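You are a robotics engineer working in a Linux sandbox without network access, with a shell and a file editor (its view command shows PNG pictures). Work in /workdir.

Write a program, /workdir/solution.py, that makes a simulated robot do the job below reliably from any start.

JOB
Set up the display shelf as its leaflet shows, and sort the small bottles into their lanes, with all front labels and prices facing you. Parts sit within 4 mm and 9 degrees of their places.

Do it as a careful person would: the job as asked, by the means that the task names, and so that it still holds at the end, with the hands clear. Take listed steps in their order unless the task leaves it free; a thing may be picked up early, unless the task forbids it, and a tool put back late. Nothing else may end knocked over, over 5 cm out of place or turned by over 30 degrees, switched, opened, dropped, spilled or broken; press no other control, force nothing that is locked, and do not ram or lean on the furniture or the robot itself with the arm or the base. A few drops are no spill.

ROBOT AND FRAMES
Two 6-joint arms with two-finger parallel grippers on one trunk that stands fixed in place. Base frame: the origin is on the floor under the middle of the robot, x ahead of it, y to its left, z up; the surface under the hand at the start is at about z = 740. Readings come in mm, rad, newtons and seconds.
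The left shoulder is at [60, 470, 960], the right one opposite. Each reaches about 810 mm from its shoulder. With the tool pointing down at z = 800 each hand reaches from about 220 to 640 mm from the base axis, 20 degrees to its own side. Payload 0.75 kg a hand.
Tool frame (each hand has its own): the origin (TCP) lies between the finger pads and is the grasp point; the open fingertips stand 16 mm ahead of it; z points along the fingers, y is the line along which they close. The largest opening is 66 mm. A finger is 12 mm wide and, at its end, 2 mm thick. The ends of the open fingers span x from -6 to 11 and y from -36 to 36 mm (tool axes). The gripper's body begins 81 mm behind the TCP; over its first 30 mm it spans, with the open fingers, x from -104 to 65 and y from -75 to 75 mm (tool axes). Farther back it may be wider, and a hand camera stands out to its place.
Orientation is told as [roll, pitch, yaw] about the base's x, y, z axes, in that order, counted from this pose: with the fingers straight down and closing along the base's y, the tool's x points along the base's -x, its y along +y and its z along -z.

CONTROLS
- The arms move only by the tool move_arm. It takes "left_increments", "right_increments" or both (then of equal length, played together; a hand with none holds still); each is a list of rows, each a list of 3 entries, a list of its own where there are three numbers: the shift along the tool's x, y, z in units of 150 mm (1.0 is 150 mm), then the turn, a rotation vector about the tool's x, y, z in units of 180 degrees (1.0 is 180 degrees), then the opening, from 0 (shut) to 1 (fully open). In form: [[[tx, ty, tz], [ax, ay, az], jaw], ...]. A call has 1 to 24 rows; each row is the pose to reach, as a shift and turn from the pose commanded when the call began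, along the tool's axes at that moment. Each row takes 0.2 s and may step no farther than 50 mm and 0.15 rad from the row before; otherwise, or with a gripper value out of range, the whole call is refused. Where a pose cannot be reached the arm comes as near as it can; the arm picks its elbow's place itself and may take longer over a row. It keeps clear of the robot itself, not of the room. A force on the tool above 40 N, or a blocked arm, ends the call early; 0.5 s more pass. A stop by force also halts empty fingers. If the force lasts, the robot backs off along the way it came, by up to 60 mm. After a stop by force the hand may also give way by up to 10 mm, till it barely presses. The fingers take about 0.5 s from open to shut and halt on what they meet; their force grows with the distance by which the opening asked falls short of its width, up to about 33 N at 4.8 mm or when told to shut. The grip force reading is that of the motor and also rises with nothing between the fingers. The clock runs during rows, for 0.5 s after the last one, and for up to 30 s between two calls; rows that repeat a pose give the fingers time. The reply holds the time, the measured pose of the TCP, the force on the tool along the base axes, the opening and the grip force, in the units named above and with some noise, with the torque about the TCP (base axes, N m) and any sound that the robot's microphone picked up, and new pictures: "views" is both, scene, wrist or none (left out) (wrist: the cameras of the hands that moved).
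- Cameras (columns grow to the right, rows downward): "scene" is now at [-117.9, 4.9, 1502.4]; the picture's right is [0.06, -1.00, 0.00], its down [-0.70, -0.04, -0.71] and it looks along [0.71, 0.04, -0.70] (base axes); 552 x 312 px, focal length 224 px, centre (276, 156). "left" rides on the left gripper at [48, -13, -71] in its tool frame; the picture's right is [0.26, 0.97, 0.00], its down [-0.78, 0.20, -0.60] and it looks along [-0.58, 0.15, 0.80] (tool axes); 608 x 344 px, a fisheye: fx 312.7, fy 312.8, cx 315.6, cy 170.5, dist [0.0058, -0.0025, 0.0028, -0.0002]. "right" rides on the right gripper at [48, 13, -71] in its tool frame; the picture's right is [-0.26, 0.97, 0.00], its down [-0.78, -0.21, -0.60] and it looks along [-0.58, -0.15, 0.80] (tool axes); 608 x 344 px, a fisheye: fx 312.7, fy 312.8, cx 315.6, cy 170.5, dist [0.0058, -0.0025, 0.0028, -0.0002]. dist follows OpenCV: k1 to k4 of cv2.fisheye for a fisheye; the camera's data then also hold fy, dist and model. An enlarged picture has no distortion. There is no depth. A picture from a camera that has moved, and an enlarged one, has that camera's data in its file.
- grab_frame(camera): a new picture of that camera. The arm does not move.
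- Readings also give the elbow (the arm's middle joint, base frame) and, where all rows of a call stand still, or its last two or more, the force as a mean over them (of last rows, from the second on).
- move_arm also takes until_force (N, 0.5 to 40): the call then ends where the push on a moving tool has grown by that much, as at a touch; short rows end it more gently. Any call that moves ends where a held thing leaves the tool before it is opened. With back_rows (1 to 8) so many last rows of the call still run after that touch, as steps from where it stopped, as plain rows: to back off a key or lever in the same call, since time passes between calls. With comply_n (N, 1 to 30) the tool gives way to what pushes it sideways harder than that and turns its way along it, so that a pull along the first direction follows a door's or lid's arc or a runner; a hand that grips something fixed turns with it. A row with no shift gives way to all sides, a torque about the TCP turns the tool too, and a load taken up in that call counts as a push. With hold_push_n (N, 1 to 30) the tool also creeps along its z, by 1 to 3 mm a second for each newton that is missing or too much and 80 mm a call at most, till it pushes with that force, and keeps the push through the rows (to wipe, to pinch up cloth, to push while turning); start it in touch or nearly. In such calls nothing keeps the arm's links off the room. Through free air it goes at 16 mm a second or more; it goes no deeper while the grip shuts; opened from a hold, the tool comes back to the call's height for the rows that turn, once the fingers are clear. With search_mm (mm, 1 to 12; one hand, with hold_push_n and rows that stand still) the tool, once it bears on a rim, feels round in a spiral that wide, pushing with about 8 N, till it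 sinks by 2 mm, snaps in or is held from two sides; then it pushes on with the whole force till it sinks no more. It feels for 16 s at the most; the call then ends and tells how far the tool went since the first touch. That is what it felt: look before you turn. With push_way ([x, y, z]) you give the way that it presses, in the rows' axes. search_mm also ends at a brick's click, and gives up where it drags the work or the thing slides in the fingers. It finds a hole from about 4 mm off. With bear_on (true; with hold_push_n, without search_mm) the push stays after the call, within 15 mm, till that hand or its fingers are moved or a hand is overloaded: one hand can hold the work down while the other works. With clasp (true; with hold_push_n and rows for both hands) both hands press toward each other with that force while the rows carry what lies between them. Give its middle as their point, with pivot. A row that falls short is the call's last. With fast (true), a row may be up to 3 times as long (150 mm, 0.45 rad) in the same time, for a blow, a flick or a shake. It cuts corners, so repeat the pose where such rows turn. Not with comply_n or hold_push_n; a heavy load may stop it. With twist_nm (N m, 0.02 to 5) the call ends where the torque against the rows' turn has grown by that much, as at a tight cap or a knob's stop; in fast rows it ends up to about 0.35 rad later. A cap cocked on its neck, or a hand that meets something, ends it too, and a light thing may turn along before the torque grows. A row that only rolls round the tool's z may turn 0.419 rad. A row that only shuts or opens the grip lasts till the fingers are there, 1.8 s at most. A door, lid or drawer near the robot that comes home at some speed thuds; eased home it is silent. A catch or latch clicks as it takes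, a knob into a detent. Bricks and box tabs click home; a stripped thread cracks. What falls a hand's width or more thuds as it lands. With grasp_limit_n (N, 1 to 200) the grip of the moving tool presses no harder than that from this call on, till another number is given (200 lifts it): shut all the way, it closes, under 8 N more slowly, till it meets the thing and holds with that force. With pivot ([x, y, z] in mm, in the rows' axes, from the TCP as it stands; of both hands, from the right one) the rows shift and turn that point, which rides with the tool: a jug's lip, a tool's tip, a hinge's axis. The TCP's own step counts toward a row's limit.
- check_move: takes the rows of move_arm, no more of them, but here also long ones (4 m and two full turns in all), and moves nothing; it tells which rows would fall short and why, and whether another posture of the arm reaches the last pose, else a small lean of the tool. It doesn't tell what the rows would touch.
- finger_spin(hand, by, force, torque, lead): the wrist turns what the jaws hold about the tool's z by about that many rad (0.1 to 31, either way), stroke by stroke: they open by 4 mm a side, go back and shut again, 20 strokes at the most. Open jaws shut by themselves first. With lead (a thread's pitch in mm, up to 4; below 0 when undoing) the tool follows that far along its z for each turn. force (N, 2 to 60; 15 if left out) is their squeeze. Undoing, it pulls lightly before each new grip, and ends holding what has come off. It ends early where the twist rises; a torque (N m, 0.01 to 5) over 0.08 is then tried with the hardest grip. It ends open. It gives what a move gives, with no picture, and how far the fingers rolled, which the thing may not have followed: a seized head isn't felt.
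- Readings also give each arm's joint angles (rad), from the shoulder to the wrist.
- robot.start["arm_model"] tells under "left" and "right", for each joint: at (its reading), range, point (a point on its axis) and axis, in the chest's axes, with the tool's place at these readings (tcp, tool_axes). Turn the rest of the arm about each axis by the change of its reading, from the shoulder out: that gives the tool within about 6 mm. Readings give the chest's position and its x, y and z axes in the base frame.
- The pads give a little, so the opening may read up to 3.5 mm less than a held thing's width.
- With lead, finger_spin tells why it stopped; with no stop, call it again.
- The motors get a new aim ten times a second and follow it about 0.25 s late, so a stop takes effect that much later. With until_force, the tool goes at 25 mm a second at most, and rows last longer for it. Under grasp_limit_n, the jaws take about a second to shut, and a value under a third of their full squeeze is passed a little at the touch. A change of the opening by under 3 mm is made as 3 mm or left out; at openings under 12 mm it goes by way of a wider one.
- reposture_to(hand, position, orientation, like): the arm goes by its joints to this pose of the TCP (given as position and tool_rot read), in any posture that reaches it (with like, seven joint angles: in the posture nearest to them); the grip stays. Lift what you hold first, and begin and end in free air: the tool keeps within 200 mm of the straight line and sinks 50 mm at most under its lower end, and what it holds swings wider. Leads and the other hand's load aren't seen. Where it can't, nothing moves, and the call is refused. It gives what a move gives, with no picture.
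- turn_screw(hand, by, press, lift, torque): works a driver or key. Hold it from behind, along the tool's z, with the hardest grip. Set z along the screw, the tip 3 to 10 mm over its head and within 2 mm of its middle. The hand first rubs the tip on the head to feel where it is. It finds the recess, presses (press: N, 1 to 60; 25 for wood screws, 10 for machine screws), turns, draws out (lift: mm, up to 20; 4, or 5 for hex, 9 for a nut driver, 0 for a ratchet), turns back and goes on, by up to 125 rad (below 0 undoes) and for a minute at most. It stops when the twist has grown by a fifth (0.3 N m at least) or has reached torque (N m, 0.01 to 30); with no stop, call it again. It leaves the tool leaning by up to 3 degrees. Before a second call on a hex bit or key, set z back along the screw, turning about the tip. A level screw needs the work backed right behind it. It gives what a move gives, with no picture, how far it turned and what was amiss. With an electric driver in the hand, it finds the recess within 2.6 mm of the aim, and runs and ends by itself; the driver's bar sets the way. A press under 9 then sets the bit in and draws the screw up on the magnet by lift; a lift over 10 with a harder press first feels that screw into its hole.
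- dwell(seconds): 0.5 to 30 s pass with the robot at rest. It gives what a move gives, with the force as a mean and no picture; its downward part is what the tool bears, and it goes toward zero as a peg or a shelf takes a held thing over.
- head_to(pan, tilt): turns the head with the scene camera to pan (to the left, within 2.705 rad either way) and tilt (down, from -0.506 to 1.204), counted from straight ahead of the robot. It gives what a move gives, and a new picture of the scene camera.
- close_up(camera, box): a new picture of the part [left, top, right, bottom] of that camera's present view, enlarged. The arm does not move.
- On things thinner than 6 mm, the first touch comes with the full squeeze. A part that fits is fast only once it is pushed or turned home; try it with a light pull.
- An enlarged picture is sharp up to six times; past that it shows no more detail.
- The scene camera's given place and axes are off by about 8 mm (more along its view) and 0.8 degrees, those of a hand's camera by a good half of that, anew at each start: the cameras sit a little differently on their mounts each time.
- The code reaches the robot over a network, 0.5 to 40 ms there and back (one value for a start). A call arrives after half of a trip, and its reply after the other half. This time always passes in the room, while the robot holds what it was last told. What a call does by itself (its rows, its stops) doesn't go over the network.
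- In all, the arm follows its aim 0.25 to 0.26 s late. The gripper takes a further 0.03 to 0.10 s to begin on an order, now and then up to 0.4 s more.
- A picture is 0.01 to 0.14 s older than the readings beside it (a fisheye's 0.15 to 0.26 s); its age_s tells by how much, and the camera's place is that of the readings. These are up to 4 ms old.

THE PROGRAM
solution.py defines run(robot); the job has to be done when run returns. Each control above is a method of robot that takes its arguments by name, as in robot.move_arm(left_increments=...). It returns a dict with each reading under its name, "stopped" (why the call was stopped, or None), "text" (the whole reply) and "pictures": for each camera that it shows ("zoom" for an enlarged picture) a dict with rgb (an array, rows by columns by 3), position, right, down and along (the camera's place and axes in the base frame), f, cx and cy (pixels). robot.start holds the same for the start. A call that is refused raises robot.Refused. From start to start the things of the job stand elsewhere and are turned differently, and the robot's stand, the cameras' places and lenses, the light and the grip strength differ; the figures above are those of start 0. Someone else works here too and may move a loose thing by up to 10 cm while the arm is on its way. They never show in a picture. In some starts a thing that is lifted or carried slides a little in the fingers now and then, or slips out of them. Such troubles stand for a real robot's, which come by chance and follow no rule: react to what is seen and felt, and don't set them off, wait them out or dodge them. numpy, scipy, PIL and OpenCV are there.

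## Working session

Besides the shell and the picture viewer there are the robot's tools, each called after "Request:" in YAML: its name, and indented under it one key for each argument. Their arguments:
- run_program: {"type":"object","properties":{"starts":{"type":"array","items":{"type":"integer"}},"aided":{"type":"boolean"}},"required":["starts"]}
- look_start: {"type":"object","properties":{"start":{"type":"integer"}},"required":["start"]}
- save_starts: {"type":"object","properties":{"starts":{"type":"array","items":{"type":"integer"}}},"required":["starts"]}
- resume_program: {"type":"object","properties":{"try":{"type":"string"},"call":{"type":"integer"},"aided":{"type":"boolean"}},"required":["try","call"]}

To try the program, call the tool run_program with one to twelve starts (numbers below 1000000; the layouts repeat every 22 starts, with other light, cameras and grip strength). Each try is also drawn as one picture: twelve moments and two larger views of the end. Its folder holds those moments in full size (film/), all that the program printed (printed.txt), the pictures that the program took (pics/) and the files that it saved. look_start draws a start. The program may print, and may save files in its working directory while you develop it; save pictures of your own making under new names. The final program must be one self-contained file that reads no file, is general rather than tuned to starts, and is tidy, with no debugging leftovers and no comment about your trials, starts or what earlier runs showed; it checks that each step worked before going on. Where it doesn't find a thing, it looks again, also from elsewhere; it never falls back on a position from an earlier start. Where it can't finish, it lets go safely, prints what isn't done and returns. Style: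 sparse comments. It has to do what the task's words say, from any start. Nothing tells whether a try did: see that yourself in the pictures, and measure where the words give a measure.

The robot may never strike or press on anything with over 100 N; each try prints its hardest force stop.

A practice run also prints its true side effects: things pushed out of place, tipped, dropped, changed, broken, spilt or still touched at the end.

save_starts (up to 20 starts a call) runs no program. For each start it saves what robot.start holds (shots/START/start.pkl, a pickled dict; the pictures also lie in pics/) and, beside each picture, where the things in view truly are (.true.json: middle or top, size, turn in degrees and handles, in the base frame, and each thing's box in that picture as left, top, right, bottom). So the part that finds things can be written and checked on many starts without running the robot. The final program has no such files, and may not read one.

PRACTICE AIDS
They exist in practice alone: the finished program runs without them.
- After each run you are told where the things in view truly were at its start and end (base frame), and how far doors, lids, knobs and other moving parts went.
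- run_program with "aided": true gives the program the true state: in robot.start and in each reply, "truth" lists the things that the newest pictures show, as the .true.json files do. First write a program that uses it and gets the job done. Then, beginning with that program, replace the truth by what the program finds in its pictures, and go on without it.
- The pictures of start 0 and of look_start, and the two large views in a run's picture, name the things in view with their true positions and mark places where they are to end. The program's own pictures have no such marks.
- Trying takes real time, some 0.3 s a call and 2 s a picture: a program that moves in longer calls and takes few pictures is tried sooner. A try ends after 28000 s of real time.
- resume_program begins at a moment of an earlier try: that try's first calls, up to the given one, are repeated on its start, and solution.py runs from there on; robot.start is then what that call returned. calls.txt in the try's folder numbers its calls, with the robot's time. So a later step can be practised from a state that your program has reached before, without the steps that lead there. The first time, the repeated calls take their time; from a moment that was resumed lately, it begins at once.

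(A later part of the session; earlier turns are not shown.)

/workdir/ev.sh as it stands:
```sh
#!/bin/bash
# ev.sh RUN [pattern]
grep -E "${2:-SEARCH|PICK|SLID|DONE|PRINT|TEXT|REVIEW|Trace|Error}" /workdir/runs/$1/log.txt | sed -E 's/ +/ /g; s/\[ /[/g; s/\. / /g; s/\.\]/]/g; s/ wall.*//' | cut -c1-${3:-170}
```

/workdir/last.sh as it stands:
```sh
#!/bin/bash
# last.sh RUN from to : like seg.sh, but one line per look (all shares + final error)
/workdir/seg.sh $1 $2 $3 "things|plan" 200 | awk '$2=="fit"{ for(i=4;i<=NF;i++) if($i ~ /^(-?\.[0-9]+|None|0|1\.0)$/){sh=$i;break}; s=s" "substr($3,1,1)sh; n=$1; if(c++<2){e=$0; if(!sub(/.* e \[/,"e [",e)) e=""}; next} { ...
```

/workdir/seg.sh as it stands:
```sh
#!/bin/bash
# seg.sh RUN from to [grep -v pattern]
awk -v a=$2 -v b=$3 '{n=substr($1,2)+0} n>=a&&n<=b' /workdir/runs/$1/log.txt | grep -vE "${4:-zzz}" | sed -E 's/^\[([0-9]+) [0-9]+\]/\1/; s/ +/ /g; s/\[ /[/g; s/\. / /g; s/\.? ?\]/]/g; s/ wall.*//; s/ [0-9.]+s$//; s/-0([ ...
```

Request:
run_program:
  starts: [96,100,128,114,116,125]
  aided: true

```text
start 96: the program ran to its end; ended at 1406 s after 1155 calls; force stops 0; side effects: none; picture: runs/017_start96/film.png
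truly, at the start (base frame, mm): lane divider middle [393.0, 337.0, 775.0], turned -87.0 degrees; lane divider middle [427.0, 339.0, 775.0], turned -87.0 degrees; lane divider middle [461.0, 342.0, 775.0], turned -87.0 degrees; front guard middle [633.0, 15.0, 768.0], turned -92.0 degrees; toilet cleaner ticket middle [315.0, -300.0, 771.0], turned -87.0 degrees; bathroom cleaner ticket middle [262.0, -207.0, 771.0], turned -87.0 degrees; bleach ticket middle [267.0, -303.0, 771.0], turned -87.0 degrees; floor cleaner ticket middle [310.0, -204.0, 771.0], turned -87.0 degrees; small bleach bottle middle [544.0, 442.0, 837.0], turned 48.0 degrees; small toilet cleaner bottle middle [541.0, 355.0, 829.0], turned -84.0 degrees; small floor cleaner bottle middle [538.0, 266.0, 829.0], turned 80.0 degrees; small bathroom cleaner bottle middle [621.0, 440.0, 829.0], turned -106.0 degrees; small toilet cleaner bottle middle [619.0, 351.0, 829.0], turned 103.0 degrees; small bleach bottle middle [616.0, 264.0, 837.0], turned -162.0 degrees; small bathroom cleaner bottle middle [539.0, -236.0, 829.0], turned 101.0 degrees; small floor cleaner bottle middle [546.0, -324.0, 829.0], turned -95.0 degrees
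truly, at the end (base frame, mm): lane divider middle [495.0, -63.0, 783.0], turned -180.0 degrees; lane divider middle [496.0, 15.0, 783.0], turned -180.0 degrees; lane divider middle [496.0, 93.0, 783.0], turned -180.0 degrees; front guard middle [408.0, 16.0, 776.0], turned -90.0 degrees; toilet cleaner ticket middle [383.0, 133.0, 779.0], turned -90.0 degrees; bathroom cleaner ticket middle [383.0, 55.0, 779.0], turned -90.0 degrees; bleach ticket middle [383.0, -24.0, 779.0], turned -90.0 degrees; floor cleaner ticket middle [383.0, -102.0, 779.0], turned -90.0 degrees; small bleach bottle middle [448.0, -26.0, 849.0], turned -89.0 degrees; small toilet cleaner bottle middle [543.0, 133.0, 841.0], turned -86.0 degrees; small floor cleaner bottle middle [448.0, -101.0, 842.0], turned -89.0 degrees; small bathroom cleaner bottle middle [542.0, 54.0, 841.0], turned -89.0 degrees; small toilet cleaner bottle middle [494.0, 130.0, 841.0], turned -91.0 degrees; small bleach bottle middle [496.0, -24.0, 849.0], turned -90.0 degrees; small bathroom cleaner bottle middle [448.0, 54.0, 841.0], turned -91.0 degrees; small floor cleaner bottle middle [546.0, -103.0, 842.0], turned -91.0 degrees
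The display is set up.

start 100: the program ran to its end; ended at 1196 s after 1015 calls; force stops 0; side effects: none; picture: runs/017_start100/film.png
truly, at the start (base frame, mm): lane divider middle [393.0, 374.0, 775.0], turned -90.0 degrees; lane divider middle [427.0, 374.0, 775.0], turned -90.0 degrees; lane divider middle [461.0, 374.0, 775.0], turned -90.0 degrees; front guard middle [682.0, 80.0, 768.0], turned -89.0 degrees; toilet cleaner ticket middle [384.0, -265.0, 771.0], turned -74.0 degrees; bathroom cleaner ticket middle [312.0, -186.0, 771.0], turned -74.0 degrees; bleach ticket middle [338.0, -278.0, 771.0], turned -74.0 degrees; floor cleaner ticket middle [359.0, -173.0, 771.0], turned -74.0 degrees; small bleach bottle middle [571.0, 501.0, 837.0], turned 58.0 degrees; small toilet cleaner bottle middle [583.0, 416.0, 829.0], turned -74.0 degrees; small floor cleaner bottle middle [596.0, 327.0, 829.0], turned 90.0 degrees; small bathroom cleaner bottle middle [648.0, 513.0, 829.0], turned -96.0 degrees; small toilet cleaner bottle middle [661.0, 425.0, 829.0], turned 113.0 degrees; small bleach bottle middle [674.0, 339.0, 837.0], turned -152.0 degrees; small bathroom cleaner bottle middle [585.0, -172.0, 829.0], turned 94.0 degrees; small floor cleaner bottle middle [582.0, -260.0, 829.0], turned -102.0 degrees
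truly, at the end (base frame, mm): lane divider middle [545.0, -13.0, 783.0], turned -180.0 degrees; lane divider middle [546.0, 143.0, 783.0], turned 180.0 degrees; lane divider middle [544.0, 65.0, 783.0], turned 0.0 degrees; front guard middle [458.0, 65.0, 776.0], turned -90.0 degrees; toilet cleaner ticket middle [433.0, 182.0, 779.0], turned -90.0 degrees; bathroom cleaner ticket middle [433.0, 105.0, 779.0], turned -90.0 degrees; bleach ticket middle [433.0, 26.0, 779.0], turned -90.0 degrees; floor cleaner ticket middle [433.0, -52.0, 779.0], turned -90.0 degrees; small bleach bottle middle [594.0, 25.0, 849.0], turned -92.0 degrees; small toilet cleaner bottle middle [593.0, 182.0, 841.0], turned -87.0 degrees; small floor cleaner bottle middle [497.0, -51.0, 842.0], turned -88.0 degrees; small bathroom cleaner bottle middle [593.0, 104.0, 841.0], turned -90.0 degrees; small toilet cleaner bottle middle [496.0, 180.0, 841.0], turned -90.0 degrees; small bleach bottle middle [545.0, 27.0, 849.0], turned -90.0 degrees; small bathroom cleaner bottle middle [498.0, 103.0, 841.0], turned -90.0 degrees; small floor cleaner bottle middle [594.0, -53.0, 842.0], turned -90.0 degrees
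The display is set up.

start 128: the program ran to its end; ended at 1289 s after 1064 calls; force stops 0; side effects: none; picture: runs/017_start128/film.png
truly, at the start (base frame, mm): lane divider middle [405.0, 449.0, 775.0], turned -116.0 degrees; lane divider middle [436.0, 435.0, 775.0], turned -116.0 degrees; lane divider middle [466.0, 420.0, 775.0], turned -116.0 degrees; front guard middle [692.0, 133.0, 768.0], turned -87.0 degrees; toilet cleaner ticket middle [457.0, -238.0, 771.0], turned -79.0 degrees; bathroom cleaner ticket middle [392.0, -153.0, 771.0], turned -79.0 degrees; bleach ticket middle [410.0, -247.0, 771.0], turned -79.0 degrees; floor cleaner ticket middle [439.0, -144.0, 771.0], turned -79.0 degrees; small bleach bottle middle [605.0, 563.0, 837.0], turned 50.0 degrees; small toilet cleaner bottle middle [604.0, 477.0, 829.0], turned -82.0 degrees; small floor cleaner bottle middle [604.0, 387.0, 829.0], turned 82.0 degrees; small bathroom cleaner bottle middle [683.0, 563.0, 829.0], turned -104.0 degrees; small toilet cleaner bottle middle [683.0, 474.0, 829.0], turned 105.0 degrees; small bleach bottle middle [682.0, 387.0, 837.0], turned -160.0 degrees; small bathroom cleaner bottle middle [579.0, -134.0, 829.0], turned 101.0 degrees; small floor cleaner bottle middle [587.0, -221.0, 829.0], turned -95.0 degrees
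truly, at the end (base frame, mm): lane divider middle [546.0, 192.0, 783.0], turned 0.0 degrees; lane divider middle [545.0, 115.0, 783.0], turned 0.0 degrees; lane divider middle [546.0, 37.0, 783.0], turned 0.0 degrees; front guard middle [458.0, 115.0, 776.0], turned -90.0 degrees; toilet cleaner ticket middle [433.0, 232.0, 779.0], turned -90.0 degrees; bathroom cleaner ticket middle [433.0, 154.0, 779.0], turned -90.0 degrees; bleach ticket middle [433.0, 77.0, 779.0], turned -90.0 degrees; floor cleaner ticket middle [433.0, -2.0, 779.0], turned -90.0 degrees; small bleach bottle middle [593.0, 76.0, 849.0], turned -88.0 degrees; small toilet cleaner bottle middle [591.0, 233.0, 841.0], turned -87.0 degrees; small floor cleaner bottle middle [499.0, -1.0, 842.0], turned -89.0 degrees; small bathroom cleaner bottle middle [593.0, 151.0, 841.0], turned -90.0 degrees; small toilet cleaner bottle middle [497.0, 230.0, 841.0], turned -90.0 degrees; small bleach bottle middle [545.0, 76.0, 849.0], turned -91.0 degrees; small bathroom cleaner bottle middle [546.0, 154.0, 841.0], turned -90.0 degrees; small floor cleaner bottle middle [595.0, -1.0, 842.0], turned -89.0 degrees
The display is set up.

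start 114: the program ran to its end; ended at 1257 s after 1063 calls; force stops 0; side effects: none; picture: runs/017_start114/film.png
truly, at the start (base frame, mm): lane divider middle [359.0, 380.0, 775.0], turned -93.0 degrees; lane divider middle [393.0, 378.0, 775.0], turned -93.0 degrees; lane divider middle [427.0, 377.0, 775.0], turned -93.0 degrees; front guard middle [642.0, 86.0, 768.0], turned -84.0 degrees; toilet cleaner ticket middle [386.0, -265.0, 771.0], turned -75.0 degrees; bathroom cleaner ticket middle [315.0, -185.0, 771.0], turned -75.0 degrees; bleach ticket middle [340.0, -278.0, 771.0], turned -75.0 degrees; floor cleaner ticket middle [361.0, -173.0, 771.0], turned -75.0 degrees; small bleach bottle middle [537.0, 521.0, 837.0], turned 49.0 degrees; small toilet cleaner bottle middle [535.0, 435.0, 829.0], turned -83.0 degrees; small floor cleaner bottle middle [534.0, 345.0, 829.0], turned 81.0 degrees; small bathroom cleaner bottle middle [615.0, 520.0, 829.0], turned -105.0 degrees; small toilet cleaner bottle middle [614.0, 431.0, 829.0], turned 104.0 degrees; small bleach bottle middle [612.0, 344.0, 837.0], turned -161.0 degrees; small bathroom cleaner bottle middle [540.0, -191.0, 829.0], turned 98.0 degrees; small floor cleaner bottle middle [543.0, -279.0, 829.0], turned -98.0 degrees
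truly, at the end (base frame, mm): lane divider middle [494.0, 143.0, 783.0], turned -180.0 degrees; lane divider middle [494.0, 65.0, 783.0], turned -180.0 degrees; lane divider middle [494.0, -13.0, 783.0], turned 0.0 degrees; front guard middle [408.0, 65.0, 776.0], turned -90.0 degrees; toilet cleaner ticket middle [383.0, 182.0, 779.0], turned -90.0 degrees; bathroom cleaner ticket middle [383.0, 104.0, 779.0], turned -90.0 degrees; bleach ticket middle [383.0, 26.0, 779.0], turned -90.0 degrees; floor cleaner ticket middle [384.0, -51.0, 779.0], turned -90.0 degrees; small bleach bottle middle [496.0, 26.0, 849.0], turned -89.0 degrees; small toilet cleaner bottle middle [543.0, 182.0, 841.0], turned -87.0 degrees; small floor cleaner bottle middle [447.0, -52.0, 842.0], turned -90.0 degrees; small bathroom cleaner bottle middle [542.0, 103.0, 841.0], turned -90.0 degrees; small toilet cleaner bottle middle [493.0, 182.0, 841.0], turned -89.0 degrees; small bleach bottle middle [544.0, 25.0, 849.0], turned -91.0 degrees; small bathroom cleaner bottle middle [448.0, 104.0, 841.0], turned -91.0 degrees; small floor cleaner bottle middle [543.0, -50.0, 842.0], turned -89.0 degrees
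The display is set up.

start 116: the program ran to its end; ended at 1333 s after 1097 calls; force stops 0; side effects: none; picture: runs/017_start116/film.png
truly, at the start (base frame, mm): lane divider middle [341.0, 450.0, 775.0], turned -127.0 degrees; lane divider middle [368.0, 429.0, 775.0], turned -127.0 degrees; lane divider middle [396.0, 409.0, 775.0], turned -127.0 degrees; front guard middle [647.0, 117.0, 768.0], turned -90.0 degrees; toilet cleaner ticket middle [319.0, -239.0, 771.0], turned -121.0 degrees; bathroom cleaner ticket middle [327.0, -132.0, 771.0], turned -121.0 degrees; bleach ticket middle [278.0, -215.0, 771.0], turned -121.0 degrees; floor cleaner ticket middle [368.0, -157.0, 771.0], turned -121.0 degrees; small bleach bottle middle [527.0, 532.0, 837.0], turned 49.0 degrees; small toilet cleaner bottle middle [526.0, 446.0, 829.0], turned -83.0 degrees; small floor cleaner bottle middle [525.0, 356.0, 829.0], turned 81.0 degrees; small bathroom cleaner bottle middle [605.0, 531.0, 829.0], turned -105.0 degrees; small toilet cleaner bottle middle [605.0, 442.0, 829.0], turned 104.0 degrees; small bleach bottle middle [603.0, 355.0, 837.0], turned -161.0 degrees; small bathroom cleaner bottle middle [522.0, -142.0, 829.0], turned 107.0 degrees; small floor cleaner bottle middle [539.0, -228.0, 829.0], turned -89.0 degrees
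truly, at the end (base frame, mm): lane divider middle [495.0, 193.0, 783.0], turned 0.0 degrees; lane divider middle [495.0, 115.0, 783.0], turned 0.0 degrees; lane divider middle [496.0, 37.0, 783.0], turned 0.0 degrees; front guard middle [408.0, 114.0, 776.0], turned -90.0 degrees; toilet cleaner ticket middle [383.0, 233.0, 779.0], turned -90.0 degrees; bathroom cleaner ticket middle [383.0, 154.0, 779.0], turned -90.0 degrees; bleach ticket middle [383.0, 76.0, 779.0], turned -90.0 degrees; floor cleaner ticket middle [383.0, -2.0, 779.0], turned -90.0 degrees; small bleach bottle middle [541.0, 75.0, 849.0], turned -89.0 degrees; small toilet cleaner bottle middle [542.0, 234.0, 841.0], turned -87.0 degrees; small floor cleaner bottle middle [446.0, -2.0, 842.0], turned -90.0 degrees; small bathroom cleaner bottle middle [543.0, 153.0, 841.0], turned -90.0 degrees; small toilet cleaner bottle middle [495.0, 231.0, 841.0], turned -88.0 degrees; small bleach bottle middle [494.0, 75.0, 849.0], turned -89.0 degrees; small bathroom cleaner bottle middle [449.0, 154.0, 841.0], turned -90.0 degrees; small floor cleaner bottle middle [544.0, -1.0, 842.0], turned -89.0 degrees
The display is set up.

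start 125: the program ran to its end; ended at 1442 s after 1261 calls; force stops 0; side effects: none; picture: runs/017_start125/film.png
truly, at the start (base frame, mm): lane divider middle [379.0, 423.0, 775.0], turned -71.0 degrees; lane divider middle [411.0, 434.0, 775.0], turned -71.0 degrees; lane divider middle [443.0, 445.0, 775.0], turned -71.0 degrees; front guard middle [688.0, 143.0, 768.0], turned -85.0 degrees; toilet cleaner ticket middle [431.0, -232.0, 771.0], turned -99.0 degrees; bathroom cleaner ticket middle [399.0, -130.0, 771.0], turned -99.0 degrees; bleach ticket middle [384.0, -224.0, 771.0], turned -99.0 degrees; floor cleaner ticket middle [446.0, -137.0, 771.0], turned -99.0 degrees; small bleach bottle middle [579.0, 558.0, 837.0], turned 51.0 degrees; small toilet cleaner bottle middle [580.0, 471.0, 829.0], turned -81.0 degrees; small floor cleaner bottle middle [581.0, 382.0, 829.0], turned 83.0 degrees; small bathroom cleaner bottle middle [657.0, 559.0, 829.0], turned -103.0 degrees; small toilet cleaner bottle middle [659.0, 469.0, 829.0], turned 106.0 degrees; small bleach bottle middle [659.0, 383.0, 837.0], turned -159.0 degrees; small bathroom cleaner bottle middle [568.0, -123.0, 829.0], turned 96.0 degrees; small floor cleaner bottle middle [568.0, -210.0, 829.0], turned -100.0 degrees
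truly, at the end (base frame, mm): lane divider middle [546.0, 115.0, 783.0], turned 180.0 degrees; lane divider middle [545.0, 193.0, 783.0], turned 180.0 degrees; lane divider middle [546.0, 37.0, 783.0], turned 0.0 degrees; front guard middle [458.0, 116.0, 776.0], turned -90.0 degrees; toilet cleaner ticket middle [433.0, 231.0, 779.0], turned -90.0 degrees; bathroom cleaner ticket middle [433.0, 154.0, 779.0], turned -90.0 degrees; bleach ticket middle [434.0, 76.0, 779.0], turned -90.0 degrees; floor cleaner ticket middle [433.0, -2.0, 779.0], turned -90.0 degrees; small bleach bottle middle [594.0, 75.0, 849.0], turned -91.0 degrees; small toilet cleaner bottle middle [593.0, 232.0, 841.0], turned -87.0 degrees; small floor cleaner bottle middle [498.0, -2.0, 842.0], turned -89.0 degrees; small bathroom cleaner bottle middle [595.0, 152.0, 841.0], turned -90.0 degrees; small toilet cleaner bottle middle [544.0, 231.0, 841.0], turned -90.0 degrees; small bleach bottle middle [545.0, 77.0, 849.0], turned -92.0 degrees; small bathroom cleaner bottle middle [547.0, 153.0, 841.0], turned -90.0 degrees; small floor cleaner bottle middle [594.0, -2.0, 842.0], turned -90.0 degrees
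The display is set up.
```

```bash
cd /workdir; rm -rf runs/017*/pics; for r in runs/017*; do b=$(basename $r); echo "== $b picks $(grep -c PICK $r/log.txt) puts $(grep -c ' put' $r/log.txt)"; ./ev.sh $b "SEARCH|SLID|PRINT|TEXT|REVIEW|Trace|Error" 220; done
```

```text
== 017_start100 picks 26 puts 25
[46 13] SEARCH 10011 True 7 set() [0 1 2 3]
[171 220] SLID [-0.7 2.1 -6.6 4.2 0.4 -0.5]
[171 220] PRINT Trouble: no front guard can be brought in its slot.
[172 222] PRINT Trouble: no front guard can be brought in its slot.
[173 223] PRINT Trouble: no front guard can be brought in its slot.
[177 225] SLID [0.3 0.7 -4.5 2.5 -0.1 0.2]
[773 921] SLID [-3.3 3.2 0.1 1 1.1 -3 ]
[1015 1196] REVIEW 0.8/0 1.2/0 1.0/0 0.2/1 0.3/0 0.6/0 0.1/0 0.3/0 0.3/1 0.7/1 2.0/1 0.9/0 1.5/1 1.3/0 1.1/3 0.7/1 1.8/1 1.3/1 2.1/1 1.1/0 shelf [458.9 66.2 740 0 -0 0.1]
[1015 1196] PRINT The display is set up.
== 017_start114 picks 25 puts 24
[45 13] SEARCH 10011 True 7 set() [0 1 2 3]
[1063 1257] REVIEW 1.5/1 2.3/0 0.4/0 0.5/1 1.3/1 0.5/0 0.3/0 0.6/1 1.3/1 0.6/1 1.6/0 0.6/0 1.2/1 0.8/1 1.6/2 0.9/0 1.4/2 1.7/0 2.3/0 0.8/0 shelf [403.5 57.5 740 -0 -0 -0.5]
[1063 1257] PRINT The display is set up.
== 017_start116 picks 25 puts 26
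[48 13] SEARCH 10011 True 7 set() [0 1 2 3]
[149 216] SLID [-1.2 2.6 -4.9 5.5 0.5 -0.8]
[155 231] SLID [0.8 1.8 -2.8 3.2 -0.4 0.5]
[172 246] PRINT Trouble: the divider is not seen in the fingers.
[176 249] SLID [0.2 3.5 -5.1 6.1 -0.2 0.1]
[182 254] SLID [0.2 9.1 1.1 -1.3 0.2 0.4]
[292 370] SLID [-0.1 0.4 -5.5 0.7 0 0.1]
[311 391] SLID [0.3 -0.2 9.3 -0.2 -0.2 -0.1]
[319 399] SLID [-0.1 0.2 -5.3 0 0 0.1]
[322 401] SLID [0.1 -0 5.3 0.4 0 -0.2]
[353 442] SLID [0.7 -5.1 8.3 -12.5 -0.4 0.9]
[949 1163] SLID [-0.1 -0.1 0 0 -0.1 -3 ]
[1073 1305] SLID [1.8 -3.9 -0.5 -1.5 -0.7 -0.2]
[1097 1332] REVIEW 0.4/0 0.2/0 1.0/0 0.6/0 0.2/0 1.3/0 0.3/0 0.2/1 1.0/3 1.1/1 0.5/1 0.9/1 1.1/1 1.5/0 1.2/1 1.1/1 1.3/1 1.3/0 1.9/1 0.6/0 shelf [413.7 119.3 740 0 -0 -0.1]
[1097 1332] PRINT The display is set up.
== 017_start125 picks 28 puts 28
[45 13] SEARCH 10011 True 7 set() [0 1 2 3]
[282 334] SLID [-0.4 -0.2 -4.9 -0.5 0.5 -0.1]
[410 490] SLID [-0.4 1.5 -9.1 0.2 0.2 -0.7]
[465 555] SLID [0.8 1.5 -3.6 0.6 -0.3 -0.3]
[522 604] PRINT Trouble: the toilet cleaner does not go into its place.
[973 1118] SLID [0 0.2 0.2 0.1 0.1 3.2]
[1261 1442] REVIEW 0.9/0 1.0/0 0.3/0 0.6/1 0.3/0 0.5/0 0.4/0 0.3/0 0.3/1 1.1/2 2.1/1 1.9/0 1.2/0 0.5/1 1.4/3 1.3/0 1.0/1 1.0/0 2.1/1 0.9/0 shelf [459.8 106.4 739.9 -0 -0 -0.7]
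[1261 1442] PRINT The display is set up.
== 017_start128 picks 26 puts 25
[45 13] SEARCH 10011 True 7 set() [0 1 2 3]
[181 230] SLID [-1.3 2.6 -9.4 5.2 0.4 -0.6]
[488 590] SLID [-2.8 3.8 -0.1 1.6 1.1 -0.4]
[558 685] SLID [-2.2 3.8 -0.2 1.6 0.9 -0.4]
[608 766] SLID [-6.4 -1.1 -0.2 -0.4 2.4 -0 ]
[625 780] SLID [-6.6 -1.6 -0.1 -0.6 2.4 -0 ]
[1064 1289] REVIEW 0.5/0 0.9/0 0.6/0 0.6/0 0.4/0 0.5/1 0.5/0 0.9/1 2.3/3 2.2/1 1.8/2 2.5/2 0.9/0 1.7/0 0.9/3 0.9/1 1.3/0 2.1/0 1.6/1 2.3/0 shelf [453.9 117.5 739.9 0 0 -0.1]
[1064 1289] PRINT The display is set up.
== 017_start96 picks 27 puts 27
[46 12] SEARCH 10011 True 7 set() [0 1 2 3]
[355 473] SLID [-0.2 0.2 -5.9 0.2 0.2 0 ]
[364 484] SLID [0.2 0 5.5 -0.4 -0.1 -0.1]
[412 538] SLID [0.2 2 2.1 4.5 0.1 -0.2]
[809 1014] SLID [-4.6 0.1 -0.5 0 1.9 -0.2]
[849 1060] SLID [-4.2 -4.2 0.1 -1.4 1.4 1.4]
[1155 1405] REVIEW 0.4/0 0.9/0 0.8/0 0.9/0 1.1/0 1.0/0 0.6/0 0.3/0 1.0/2 2.0/4 0.5/1 0.4/1 2.2/1 0.7/1 0.6/0 1.5/0 1.7/1 2.7/1 1.2/1 1.1/0 shelf [407.5 11.1 740 0 0 -0.1]
[1155 1405] PRINT The display is set up.
```

View /workdir/runs/017_start125/film.png

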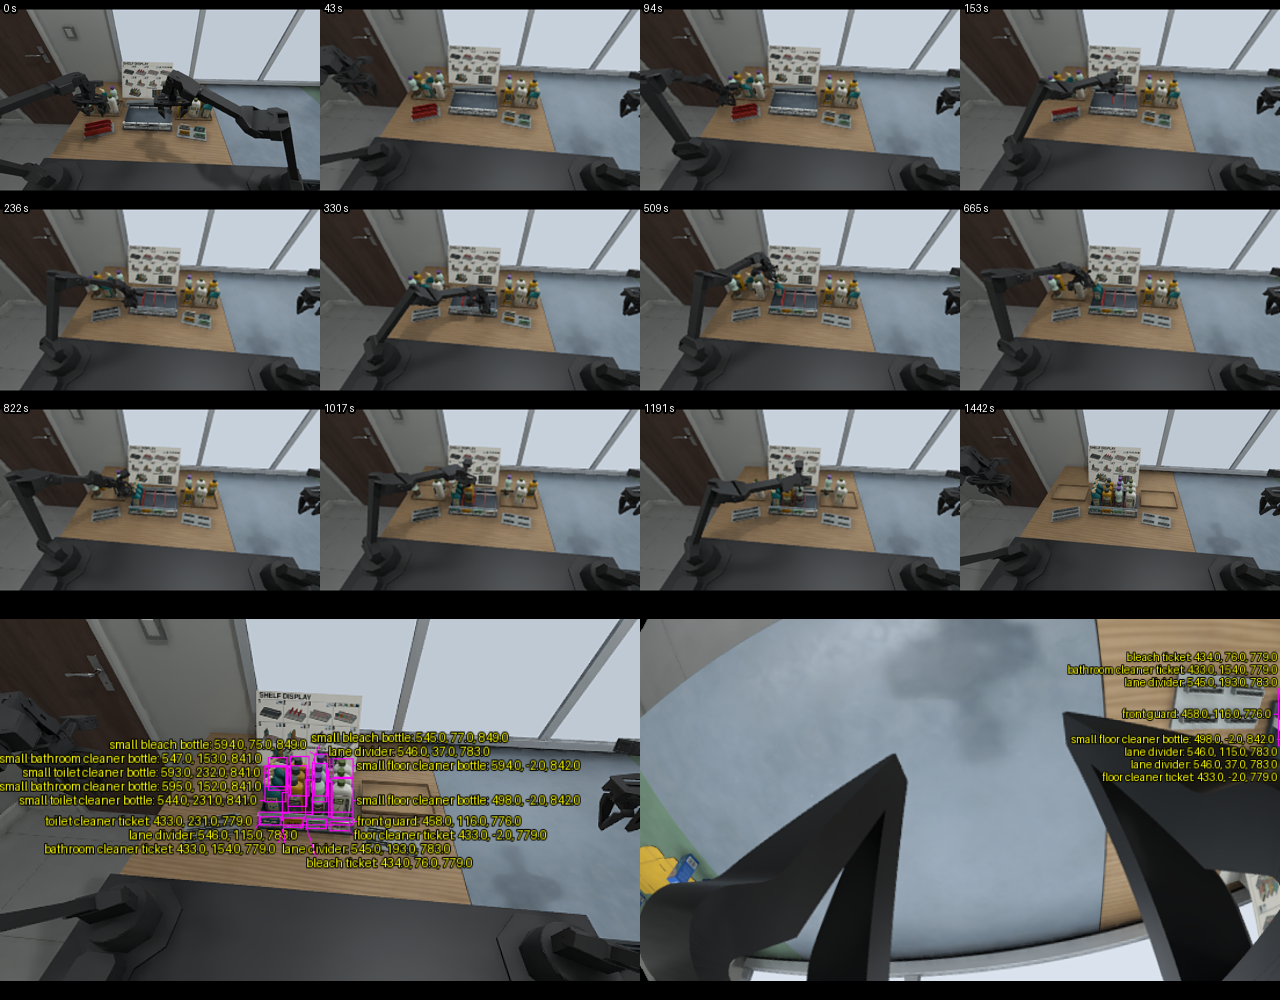

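```bash
cd /workdir; ./last.sh 017_start100 160 190 130; echo; ./last.sh 017_start125 400 535 110
```

```text
161 s.93 l.87 s.93 l.89 e [-.1 .7 1.1] yaw 0 tilt 0/0
161 DONE divider [.5 .8 0 0 0 .1] e [-.1 .7 1.1] yaw 0 tilt 0/0
161 PICK left front guard [683 82 748 0 -1 1] tool z [.31, -.34, -.89] x [.09, .94, -.32] at [-6 111 37] room .04
162 go left [572 144 856] err [-.2 -.7 -1.4] [-.1 .2 -.2] w 26.9 
163 go left [674 193 849] err [.4 .3 .1] [.2 .2 -.2] w 26.9 
164 go left [674 193 819] err [0 1.1 1] [.1 -.2 .1] w 26.9 
166 s.98 l.89 e [1.4 1.5 0] yaw 0 tilt 0/0
167 go left [675 192 785] err [-.3 .5 -.1] [.2 -.2 -.1] w 26.9 
168 grip left 0 3.5 25.9 shift [-.5 .1 -.2 .1 -.3 -.1]
169 go left [675 193 815] err [-2.4 -2.5 -8] [.4 .5 -.7] w 3.0 F[3.2, -1.8, -7.8]
171 s.93 l.64 s.95 l.66 e [1.3 .8 -.9] yaw -1 tilt 17/17
171 SLID [-.7 2.1 -6.6 4.2 .4 -.5]
171 PRINT Trouble: no front guard can be brought in its slot.
172 grip left 0 3.2 25.6 shift [-.2 .8 -.8 -.1 0 0]
172 PRINT Trouble: no front guard can be brought in its slot.
173 grip left 0 3.2 26.2 shift [-.3 .6 -.9 -.1 0 .1]
173 PRINT Trouble: no front guard can be brought in its slot.
174 grip left 0 3.2 26.2 shift [-.8 .6 -1.8 -.2 -.1 -.1]
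174 CARRY left front guard [458 66 757 0 0 0]
175 go left [674 190 827] err [-3.2 -1.2 -7.4] [.3 .9 -.2] w 3.0 
177 s.9 l.67 s.89 l.67 e [1 .8 .2] yaw 0 tilt 18/18
177 SLID [.3 .7 -4.5 2.5 -.1 .2]
178 go left [577 178 900] err [1.9 -.4 2.7] [-.2 -.4 .2] w 3.0 
180 s.83 l.93 s.83 l.94 e [.1 .5 -.2] yaw 0 tilt 2/3
181 go left [455 178 866] err [1.4 -.6 5.9] [-.4 -.9 .1] w 3.0 
183 s.94 l.95 e [.1 .7 .7] yaw 0 tilt 3/3
183 put
184 go left [457 179 834] err [.5 -.2 .2] [.2 0 0] w 3.0 
186 s.97 l.88 e [.5 .8 1.2] yaw 0 tilt 0/0
187 go left [459 179 821] err [-.1 .7 -.3] [0 -.1 .1] w 3.0 
189 s.93 l.96 e [-.1 1.3 .6] yaw 0 tilt 0/0
190 go left [459 179 821] err [.8 -.1 0] [.1 0 .1] w 3.0 

400 go right [250 -540 1080] err [-3.5 1.2 5] [-.5 -1.2 0] w 14.7 
402 go left [583 474 956] err [-.4 0 -3.5] [-.2 .2 .1] w 47.7 
403 go left [583 474 941] err [-.4 .1 .6] [0 0 -.2] w 47.7 
405 s.81 l.72 s.81 l.72 e [5.9 -10.9 -1] yaw -4 tilt 0/0
406 go left [583 474 889] err [.8 -.1 1.5] [-.1 -.1 -.4] w 47.7 
407 grip left 0 24.3 32.7 shift [-.1 .3 .7 -.1 0 0]
408 go left [584 474 920] err [1.5 -.1 -3.1] [-.1 .2 -.2] w 24.3 F[3.3, .4, -7.4]
410 s.73 l.58 s.78 l.72 e [5.9 -11.2 .2] yaw -4 tilt 0/1
410 SLID [-.4 1.5 -9.1 .2 .2 -.7]
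410 CARRY left toilet [595 221 757 0 0 -1]
411 go left [585 474 947] err [1.3 .4 -2.3] [.1 -.1 0] w 24.3 
413 s.82 l.72 s.82 l.72 e [5.9 -11.5 -1.1] yaw -3 tilt 0/1
414 go left [435 407 990] err [2.4 .6 6.4] [.1 -.8 0] w 24.3 
416 s.77 l.72 s.76 l.7 e [5.9 -8.7 -.2] yaw -3 tilt 1/1
417 go left [568 224 987] err [-.7 .8 -3.3] [.1 .2 0] w 24.3 
419 s.81 l.72 s.81 l.72 e [3 -10.2 -.2] yaw -4 tilt 0/0
419 put
420 go left [588 234 978] err [-.8 1.1 -1.2] [.1 .1 -.2] w 24.3 
422 s.84 l.74 s.84 l.74 e [3 -10.9 -.5] yaw -4 tilt 0/1
423 go left [589 234 931] err [1.6 -.4 .7] [0 0 .2] w 24.3 
425 s.84 l.76 s.83 l.76 e [3.4 -11.6 -.7] yaw -3 tilt 0/0
426 go left [594 234 929] err [-.1 -.8 .7] [0 0 -.1] w 24.3 
428 s.79 l.75 s.79 l.76 e [2.6 -10.9 -.7] yaw -3 tilt 0/0
429 go left [594 234 916] err [-.2 -.8 -.7] [-.1 -.1 .1] w 24.3 
431 s.76 l.77 s.77 l.78 e [2.5 -11.1 .3] yaw -3 tilt 0/0
432 go left [593 234 916] err [.6 -.4 -.8] [0 -.1 0] w 24.3 
433 go left [593 234 908] err [1.6 -.6 4.2] [-.2 -.3 .2] w 24.3 F[1.3, .6, 3.9]
435 s.82 l.77 s.82 l.77 e [2.5 -11.5 -.1] yaw -2 tilt 0/0
435 release [1.7 .1 .3 1.7 .1 .3] [.3 0 .3]
436 go left [595 233 912] err [.5 1.1 .4] [-.3 .1 .3] w 24.3 F[9.3, -2.6, 8.6]
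437 grip left 48 48.3 .0 shift [-.8 .2 .7 0 -.2 .2]
438 go left [595 235 954] err [-.2 .4 -1.9] [.2 .6 -.1] w 48.3 
440 s.8 l.76 s.81 l.76 e [3 -10.8 -.3] yaw -3 tilt 0/0
440 DONE toilet [1.1 .4 .1 0 0 .9] e [3 -10.8 -.3] yaw -3 tilt 0/0
440 PICK left toilet [664 458 744 0 0 -165] tool z [.24, -.24, -.94] x [.67, -.66, .34] at [3 4 145] room .20
441 go left [595 235 967] err [-.1 .4 -.8] [.1 0 .1] w 48.3 
442 go left [662 454 971] err [.5 0 -1.6] [.2 .1 -.1] w 48.3 
443 go left [662 454 941] err [-.8 -.9 -.9] [-.1 .3 0] w 48.3 
445 s.81 l.72 s.83 l.73 e [5 -10.6 -.8] yaw -2 tilt 0/0
446 go left [662 454 890] err [.4 1.4 .9] [0 -.1 .2] w 48.3 
447 go left [662 454 890] err [-.7 -.7 -2] [0 .1 0] w 48.3 
448 grip left 0 23.7 33.1 shift [.1 .1 0 -.2 .2 .6]
449 go left [661 453 918] err [0 0 -.6] [.2 .2 -.2] w 23.7 F[3.0, .7, -6.4]
451 s.86 l.69 s.87 l.69 e [6.1 -10.2 -1.8] yaw -1 tilt 1/0
451 CARRY left toilet [290 160 740 0 0 -30]
452 go left [427 449 995] err [1.9 .5 5.5] [.3 -.7 -.1] w 24.0 
454 s.79 l.63 s.79 l.6 s.81 l.63 e [6.2 -8.2 -.8] yaw 0 tilt 1/0
455 go left [362 305 957] err [.6 1.5 -.3] [-.2 0 -.2] w 23.7 
456 go left [294 161 914] err [-1.4 -1.6 -.7] [-.2 -.1 -.1] w 23.7 
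456 go left [294 161 914] err [-1.4 -1.6 -.7] [-.2 -.1 -.1] w 23.7 
458 s.67 l.49 s.7 l.5 s.7 l.56 e [2.3 -7.2 -.2] yaw 4 tilt 1/1
458 put
459 go left [295 161 890] err [-.2 .4 -.6] [.2 .2 .2] w 23.7 
461 s.61 l.5 s.62 l.52 s.62 l.51 e [1.8 -7.3 -1.4] yaw 4 tilt 0/1
462 go left [295 161 891] err [-.6 .5 1] [-.2 .1 .1] w 23.7 
463 go left [295 161 881] err [-.3 .3 3.5] [-.3 0 -.1] w 23.7 F[-.9, 1.3, 7.4]
465 s.6 l.51 s.61 l.58 s.61 l.57 e [2.7 -7.5 -2.4] yaw 5 tilt 0/0
465 SLID [.8 1.5 -3.6 .6 -.3 -.3]
466 go left [294 162 918] err [.3 -.3 -.4] [-.1 -.4 .1] w 23.7 F[1.1, -1.4, -8.9]
468 s.74 l.61 s.74 l.6 s.75 l.61 e [3.5 -7 -5.9] yaw 4 tilt 1/1
469 go left [295 161 919] err [0 -.5 .3] [-.4 0 -.3] w 23.7 
471 s.75 l.57 s.74 l.6 s.75 l.59 e [3 -6.9 -5.6] yaw 4 tilt 0/1
472 go left [295 161 895] err [.5 .2 .4] [-.1 -.1 .2] w 23.7 
474 s.66 l.61 s.66 l.61 s.67 l.61 e [3.7 -6.9 -5.7] yaw 4 tilt 0/1
475 go left [295 161 885] err [-.1 .8 -.9] [.1 -.1 .2] w 23.7 F[.0, .2, 2.6]
476 go left [295 161 881] err [-.5 .4 2.9] [.1 -.3 -.1] w 23.7 F[-.2, -1.4, 12.0]
477 go left [295 161 877] err [-.4 -.1 7.2] [-.2 -.5 -.1] w 23.7 F[-1.1, .1, 18.3]
479 s.62 l.6 s.63 l.58 s.64 l.57 e [3.9 -7.4 -6.2] yaw 4 tilt 1/0
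480 go left [294 161 920] err [.4 -.4 .1] [-.1 -.2 .1] w 23.7 F[1.7, -1.3, -6.0]
484 s.77 l.62 s.77 l.62 s.77 l.62 s.78 l.61 s.76 l.62 s.78 l.63 e [3.6 -6.9 -5.5] yaw 4 tilt 1/0
485 go left [295 161 895] err [-1.2 .5 -1.3] [.3 0 .1] w 23.7 
487 s.65 l.54 s.65 l.56 s.66 l.57 e [3.7 -7.1 -5.1] yaw 3 tilt 0/1
488 go left [295 161 895] err [-.2 .1 -1.5] [-.1 0 -.1] w 23.7 
489 go left [295 161 885] err [.6 .5 -.1] [.1 -.1 .3] w 23.7 F[.6, -.7, 1.2]
490 go left [295 161 881] err [.7 .4 3.4] [.1 -.2 .2] w 23.7 F[.1, -.6, 9.6]
492 s.62 l.58 s.62 l.61 s.62 l.6 e [2.8 -7.3 -5.8] yaw 3 tilt 0/1
493 go left [295 162 919] err [-.1 -.6 .8] [-.2 -.2 .2] w 23.7 F[1.7, -2.5, -7.0]
497 s.76 l.63 s.76 l.62 s.76 l.62 s.76 l.59 s.76 l.61 s.76 l.59 e [3.1 -7.2 -5.8] yaw 3 tilt 0/0
498 go left [295 161 895] err [-.8 .5 -.5] [.2 .2 -.1] w 23.7 
500 s.67 l.59 s.67 l.62 s.67 l.59 e [3.1 -7.1 -5.7] yaw 3 tilt 0/1
501 go left [295 161 895] err [.8 -.3 -.5] [-.3 -.1 .1] w 23.7 
502 go left [295 161 895] err [.2 -.6 .7] [0 -.2 -.1] w 23.7 
503 go left [295 161 885] err [-.8 -.2 1.1] [0 -.1 0] w 23.7 F[.7, -1.0, 2.0]
504 go left [295 161 881] err [0 .3 3.6] [0 -.1 .1] w 23.7 F[-1.1, -.8, 11.1]
506 s.63 l.6 s.63 l.59 s.63 l.6 e [3.7 -6.7 -5.6] yaw 3 tilt 0/1
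507 go left [294 162 919] err [.4 -.2 -.3] [-.2 .1 -.2] w 23.7 F[1.5, -1.5, -8.1]
511 s.76 l.64 s.76 l.61 s.76 l.62 s.76 l.62 s.76 l.62 s.77 l.62 e [3.1 -7.1 -4.8] yaw 3 tilt 0/1
512 go left [295 162 895] err [0 1 .3] [.1 0 0] w 23.7 
514 s.68 l.62 s.68 l.61 s.68 l.62 e [3 -7.5 -5] yaw 3 tilt 0/1
515 go left [295 162 895] err [.2 -.4 .7] [0 -.1 0] w 23.7 
516 go left [295 162 885] err [-1.1 .3 -.2] [0 .2 -.1] w 23.7 F[-.5, 1.1, 1.9]
517 go left [295 162 881] err [-1.1 .3 3.7] [0 0 -.1] w 23.7 F[-.6, -1.3, 10.2]
519 s.65 l.61 s.65 l.61 s.66 l.6 e [2.7 -6.7 -5.4] yaw 3 tilt 0/1
520 go left [294 162 919] err [-.3 .1 .6] [-.2 0 0] w 23.7 F[2.1, -2.0, -7.4]
522 s.77 l.65 s.77 l.63 s.77 l.64 e [3.5 -6.7 -6] yaw 3 tilt 0/1
522 PRINT Trouble: the toilet does not go into its place.
523 grip left 0 23.7 32.8 shift [0 .2 -.5 0 -.1 0]
523 CARRY left toilet [290 160 740 0 0 -60]
524 go left [295 159 919] err [0 -.8 .8] [-.3 -.1 -.1] w 23.7 
526 s.68 l.64 s.68 l.64 s.69 l.65 e [3.2 -6.8 -5] yaw 3 tilt 0/1
526 put
527 go left [295 159 895] err [-.3 .4 -.4] [.1 -.2 .2] w 23.7 
529 s.65 l.66 s.68 l.67 s.67 l.65 e [2.8 -7.4 -5] yaw 2 tilt 0/1
530 go left [295 159 884] err [-.1 -.1 .2] [0 -.1 -.1] w 23.7 F[.2, -2.6, 7.2]
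531 go left [295 159 880] err [-.1 -.2 4.1] [0 -.1 -.1] w 23.7 F[-1.6, -1.3, 12.9]
533 s.64 l.65 s.65 l.66 s.66 l.68 e [3 -7.2 -4.6] yaw 2 tilt 0/1
534 go left [295 159 918] err [-.5 .4 -.1] [-.1 .2 0] w 23.7 F[1.0, -2.0, -7.5]
```

```bash
cd /workdir; ./last.sh 017_start116 278 330 100; echo; ./last.sh 017_start116 160 195 100
```

```text
278 sNone r.85 sNone r.85 e [5.3 4.9 .1] yaw 0 tilt 0/0
279 go right [326 -231 790] err [.9 .7 .2] [0 -.1 -.1] w 14.6 
280 grip right 0 3.0 22.5 shift [.2 .2 .4 .2 .1 -.1]
281 go right [327 -230 820] err [1.1 1.2 1.6] [.3 -.3 .3] w 3.0 F[.2, .3, -7.2]
283 s.98 r.61 s.98 r.64 e [5.6 5.1 .7] yaw 0 tilt 1/1
283 CARRY right toilet ticket [389 3 757 0 0 0]
284 go right [328 -229 867] err [1.3 .9 2] [.3 -.6 -.1] w 3.0 
286 s.97 r.94 e [5.1 5 .6] yaw 0 tilt 2/1
287 go right [389 8 858] err [-.4 -1.7 -4.1] [-.4 .2 .1] w 3.0 
289 s.98 r.9 e [5.7 5.5 1.2] yaw 0 tilt 1/0
289 put
290 go right [389 7 814] err [-.6 .2 -.8] [-.3 -.1 .2] w 3.0 
292 s.46 r.81 s.91 r.74 e [5.9 4.7 .4] yaw 0 tilt 0/0
292 SLID [-.1 .4 -5.5 .7 0 .1]
293 go right [389 8 820] err [-.5 .4 -1.7] [.1 .3 .1] w 3.0 
294 go right [389 8 820] err [-1 -.7 -.5] [-.3 .3 -.2] w 3.0 
295 go right [389 8 820] err [.8 -.6 -1.6] [-.1 -.2 .2] w 3.0 
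296 go right [389 8 820] err [-.5 -.4 -.2] [-.1 .2 -.2] w 3.0 
297 go right [389 8 808] err [.6 -.5 0] [-.1 -.2 .2] w 3.0 F[.6, 2.8, 3.8]
298 go right [389 8 799] err [-.6 .5 .6] [.1 -.3 0] w 3.0 F[.9, 1.5, 1.6]
299 go right [389 8 795] err [.2 .9 2.9] [-.2 .1 .2] w 3.0 F[-11.0, -16.1, 5.3]
300 go right [389 8 791] err [.5 .8 6.5] [.2 0 0] w 3.0 F[3.2, 5.1, 13.5]
302 s.88 r.46 s.83 r.47 s.82 r.47 e [5.3 4.9 -5.3] yaw 0 tilt 0/1
303 go right [390 8 833] err [-.4 -.7 -3.8] [-.1 .2 -.5] w 3.0 F[1.5, 1.3, -4.6]
305 s.84 r.45 s.84 r.43 s.84 r.55 e [5 5.3 -8.6] yaw 0 tilt 0/1
306 go right [389 9 837] err [.5 -.9 -4.3] [-.3 .2 -.3] w 3.0 
307 go right [389 9 837] err [-1.1 -1.8 -2.6] [-.8 .3 .1] w 3.0 
308 go right [389 9 837] err [-1.9 0 -2.1] [-.2 .4 .1] w 3.0 
309 go right [389 9 837] err [.9 0 -1.2] [.1 -.2 0] w 3.0 
311 s.47 r.59 s.97 r.82 e [5.7 5.3 -8.5] yaw 0 tilt 0/0
311 SLID [.3 -.2 9.3 -.2 -.2 -.1]
312 go right [389 9 827] err [.4 1.1 1.9] [.3 -.2 -.1] w 3.0 
313 go right [389 9 814] err [.4 .2 1.5] [.3 -.1 -.1] w 3.0 
315 s.77 r.85 s.9 r.66 e [5.8 4.6 .8] yaw 0 tilt 1/1
316 go right [389 9 802] err [1.7 3 6.9] [.6 -.6 -.2] w 3.0 F[-8.2, -13.3, 5.6]
317 go right [389 9 797] err [2 3.1 11.6] [.9 -.5 -.2] w 3.0 F[3.3, 5.1, 16.0]
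319 s.52 r.76 s.97 r.69 e [5.7 4.9 .9] yaw 1 tilt 1/1
319 SLID [-.1 .2 -5.3 0 0 .1]
320 go right [391 12 833] err [0 .7 -1.5] [.1 0 -.1] w 3.0 F[1.9, 3.4, -5.1]
322 s.95 r.94 e [6 4.6 .9] yaw 0 tilt 2/1
322 SLID [.1 0 5.3 .4 0 -.2]
323 go right [389 6 827] err [.8 .5 .8] [.2 0 .2] w 3.0 
325 s.71 r.88 s.85 r.44 e [5.4 4.8 .3] yaw 0 tilt 0/0
326 go right [389 6 814] err [.7 -.5 .7] [-.1 0 -.3] w 3.0 
328 s.77 r.84 s.87 r.54 e [5.5 5 .3] yaw 0 tilt 0/0
329 go right [389 6 814] err [.4 .6 .2] [0 -.2 .1] w 3.0 
330 go right [389 6 802] err [-.6 1.3 4] [.4 -.2 .2] w 3.0 F[-3.6, -4.3, 6.7]

161 sNone l.96 e [20.5 4.2 -1.9] yaw 0 tilt 1/3
161 put
162 go left [440 198 809] err [-.3 .3 .6] [-.2 .1 -.3] w 3.0 
164 sNone l.97 e [20.8 4 -1.9] yaw 0 tilt 0/2
165 go left [443 198 809] err [0 -.5 .1] [0 .1 -.1] w 3.0 
167 sNone l.97 e [20.6 4.1 -2.2] yaw 0 tilt 0/1
168 go left [444 199 797] err [2.5 -1 4.7] [-.6 -.6 .3] w 3.0 F[-.9, .0, 6.7]
169 go left [444 199 791] err [4.3 -1.1 10] [-.7 -1.1 .3] w 3.0 F[-2.3, 2.6, 15.3]
170 go left [444 199 790] err [4.8 -1.4 10.8] [-.6 -1.2 -.2] w 3.0 F[-6.3, 6.2, 17.1]
172 s.18 l.32 sNone l.9 sNone l.97 e [20.7 4 1.2] yaw -1 tilt 1/5
172 PRINT Trouble: the divider is not seen in the fingers.
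173 grip left 0 3.0 21.4 shift [-.2 .2 .4 0 0 0]
173 CARRY left divider [501 198 757 0 0 90]
174 go left [448 197 845] err [.3 0 -1.1] [.1 0 .2] w 3.0 
176 s.42 l.9 sNone l.92 sNone l.94 e [20.6 4.2 -4.4] yaw 0 tilt 5/4
176 SLID [.2 3.5 -5.1 6.1 -.2 .1]
176 CARRY left divider [501 198 757 0 0 90]
177 go left [449 197 859] err [0 0 -.6] [0 -.1 .1] w 3.0 
179 sNone l.95 e [18.4 3.7 -6.4] yaw 0 tilt 6/4
180 go left [438 199 855] err [.2 .5 .2] [-.3 .3 0] w 3.0 
182 s.35 l.96 s.82 l.96 e [19.3 3.9 -5.4] yaw 0 tilt 2/1
182 SLID [.2 9.1 1.1 -1.3 .2 .4]
182 CARRY left divider [501 198 757 0 0 90]
183 go left [449 199 855] err [-.4 .3 .6] [.2 -.1 -.2] w 3.0 
185 s.93 l.97 e [9.3 3.8 -3.1] yaw 0 tilt 0/1
185 put
186 go left [450 199 810] err [-1.1 .9 -.1] [-.1 0 .2] w 3.0 
188 s.91 l.98 e [9.1 3.8 -3.4] yaw 0 tilt 0/1
189 go left [454 199 809] err [-.3 -.8 -.3] [.1 .1 .1] w 3.0 
191 s.92 l.98 e [9.6 4.4 -3.2] yaw 0 tilt 0/1
192 go left [454 199 797] err [2.4 .3 3] [-.3 -.5 .1] w 3.0 F[-2.1, 1.7, 4.8]
193 go left [454 199 790] err [3.2 .2 3.4] [-.2 -.7 0] w 3.0 F[2.5, -1.4, 3.7]
195 sNone l.91 sNone l.91 e [9.4 3.8 -3.8] yaw 0 tilt 1/1
195 release [-.3 -3.2 -1.8 -.2 -3.2 0] [-.7 .3 .1]
```

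```bash
cd /workdir; ./last.sh 017_start116 140 161 130; cd dev; rm -f ../m*.png; cat snap2.py | head -30; python3 snap2.py 5 45 3 017_start116:291 318 324
```

```text
140 s.89 l.92 s.91 l.92 e [6.1 5 .5] yaw 0 tilt 0/0
141 go left [381 499 784] err [.3 -.8 -.4] [-.2 -.2 0] w 15.0 
142 grip left 0 3.0 22.3 shift [-.2 .2 .1 0 -.1 -.2]
143 go left [381 499 814] err [.8 0 1.3] [.3 -.1 -.1] w 3.0 F[-.4, -.7, -6.7]
145 s.83 l.74 s.83 l.73 e [5.8 5.1 -.3] yaw 0 tilt 0/0
145 CARRY left divider [501 198 757 0 0 90]
146 go left [317 453 836] err [.7 .6 3.1] [.3 -.2 0] w 3.0 
147 go left [252 407 858] err [5.1 -3 1.8] [-.9 -1.6 -.7] w 3.0 
147 go left [252 407 858] err [5.1 -3 1.8] [-.9 -1.6 -.7] w 3.0 
149 s.54 l.79 s.65 l.89 e [-4.9 15.6 .4] yaw 2 tilt 6/8
149 SLID [-1.2 2.6 -4.9 5.5 .5 -.8]
150 go left [303 352 854] err [-2.4 2.3 -1.5] [.5 .6 .8] w 3.0 
151 go left [349 301 849] err [-1 .8 -1.4] [.4 .2 .4] w 3.0 
151 go left [349 301 849] err [-1 .8 -1.4] [.4 .2 .4] w 3.0 
152 go left [394 250 843] err [-.8 .6 -1.5] [.3 .1 .1] w 3.0 
153 go left [441 198 839] err [-.2 0 -1] [.1 .1 .1] w 3.0 
153 go left [441 198 839] err [-.2 0 -1] [.1 .1 .1] w 3.0 
153 go left [441 198 839] err [-.2 0 -1] [.1 .1 .1] w 3.0 
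155 sNone l.81 sNone l.92 e [20.1 4.4 -2.5] yaw 0 tilt 6/6
155 SLID [.8 1.8 -2.8 3.2 -.4 .5]
155 CARRY left divider [501 198 757 0 0 90]
156 go left [440 198 868] err [-.2 -.4 -2.3] [0 .3 -.4] w 3.0 
158 sNone l.95 e [20.7 4.8 -3.1] yaw -1 tilt 9/6
159 go left [439 198 853] err [.1 .3 .5] [.1 .1 .1] w 3.0 
161 sNone l.96 e [20.5 4.2 -1.9] yaw 0 tilt 1/3
161 put
# snap2.py scale half cols run:id ... ; crops round the held (or named) part, overlay only that part
from snap import *
sc,half,cols=float(sys.argv[1]),int(sys.argv[2]),int(sys.argv[3]);ims=[];run=None
for a in sys.argv[4:]:
    if ':' in a: run,a=a.split(':')
    raw=a[-1]=='r'; s,d=load(run,int(a.rstrip('r')))
    held=[h for *_,h in d['arms'] if h is not None]
    if held: t=d['th'][held[0]]
    else:
        H=min((T for _,T,*_ in d['arms']),key=lambda T:T[2,3]); t=min((t for t in d['th'] if t.name in KINDS),key=lambda t:norm(t.T[:2,3]-H[:2,3]))
    im=cv2.resize(s.rgb.astype(np.uint8),None,fx=sc,fy=sc,interpolation=cv2.INTER_CUBIC) if raw else overlay(s,[t],[(t.shape,t.T) for t in d['th']]+d['rob'],sc)
    c=(s.pixels(apply(inv(s.camera.T)@t.T,t.shape.corners.mean(0)))*sc).astype(int).clip(0,np.array(im.shape[1::-1]))
    ims.append(np.pad(im,((half,half),(half,half),(0,0)))[c[1]:c[1]+2*half,c[0]:c[0]+2*half])
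mont(ims,'/workdir/m.png',cols)
```

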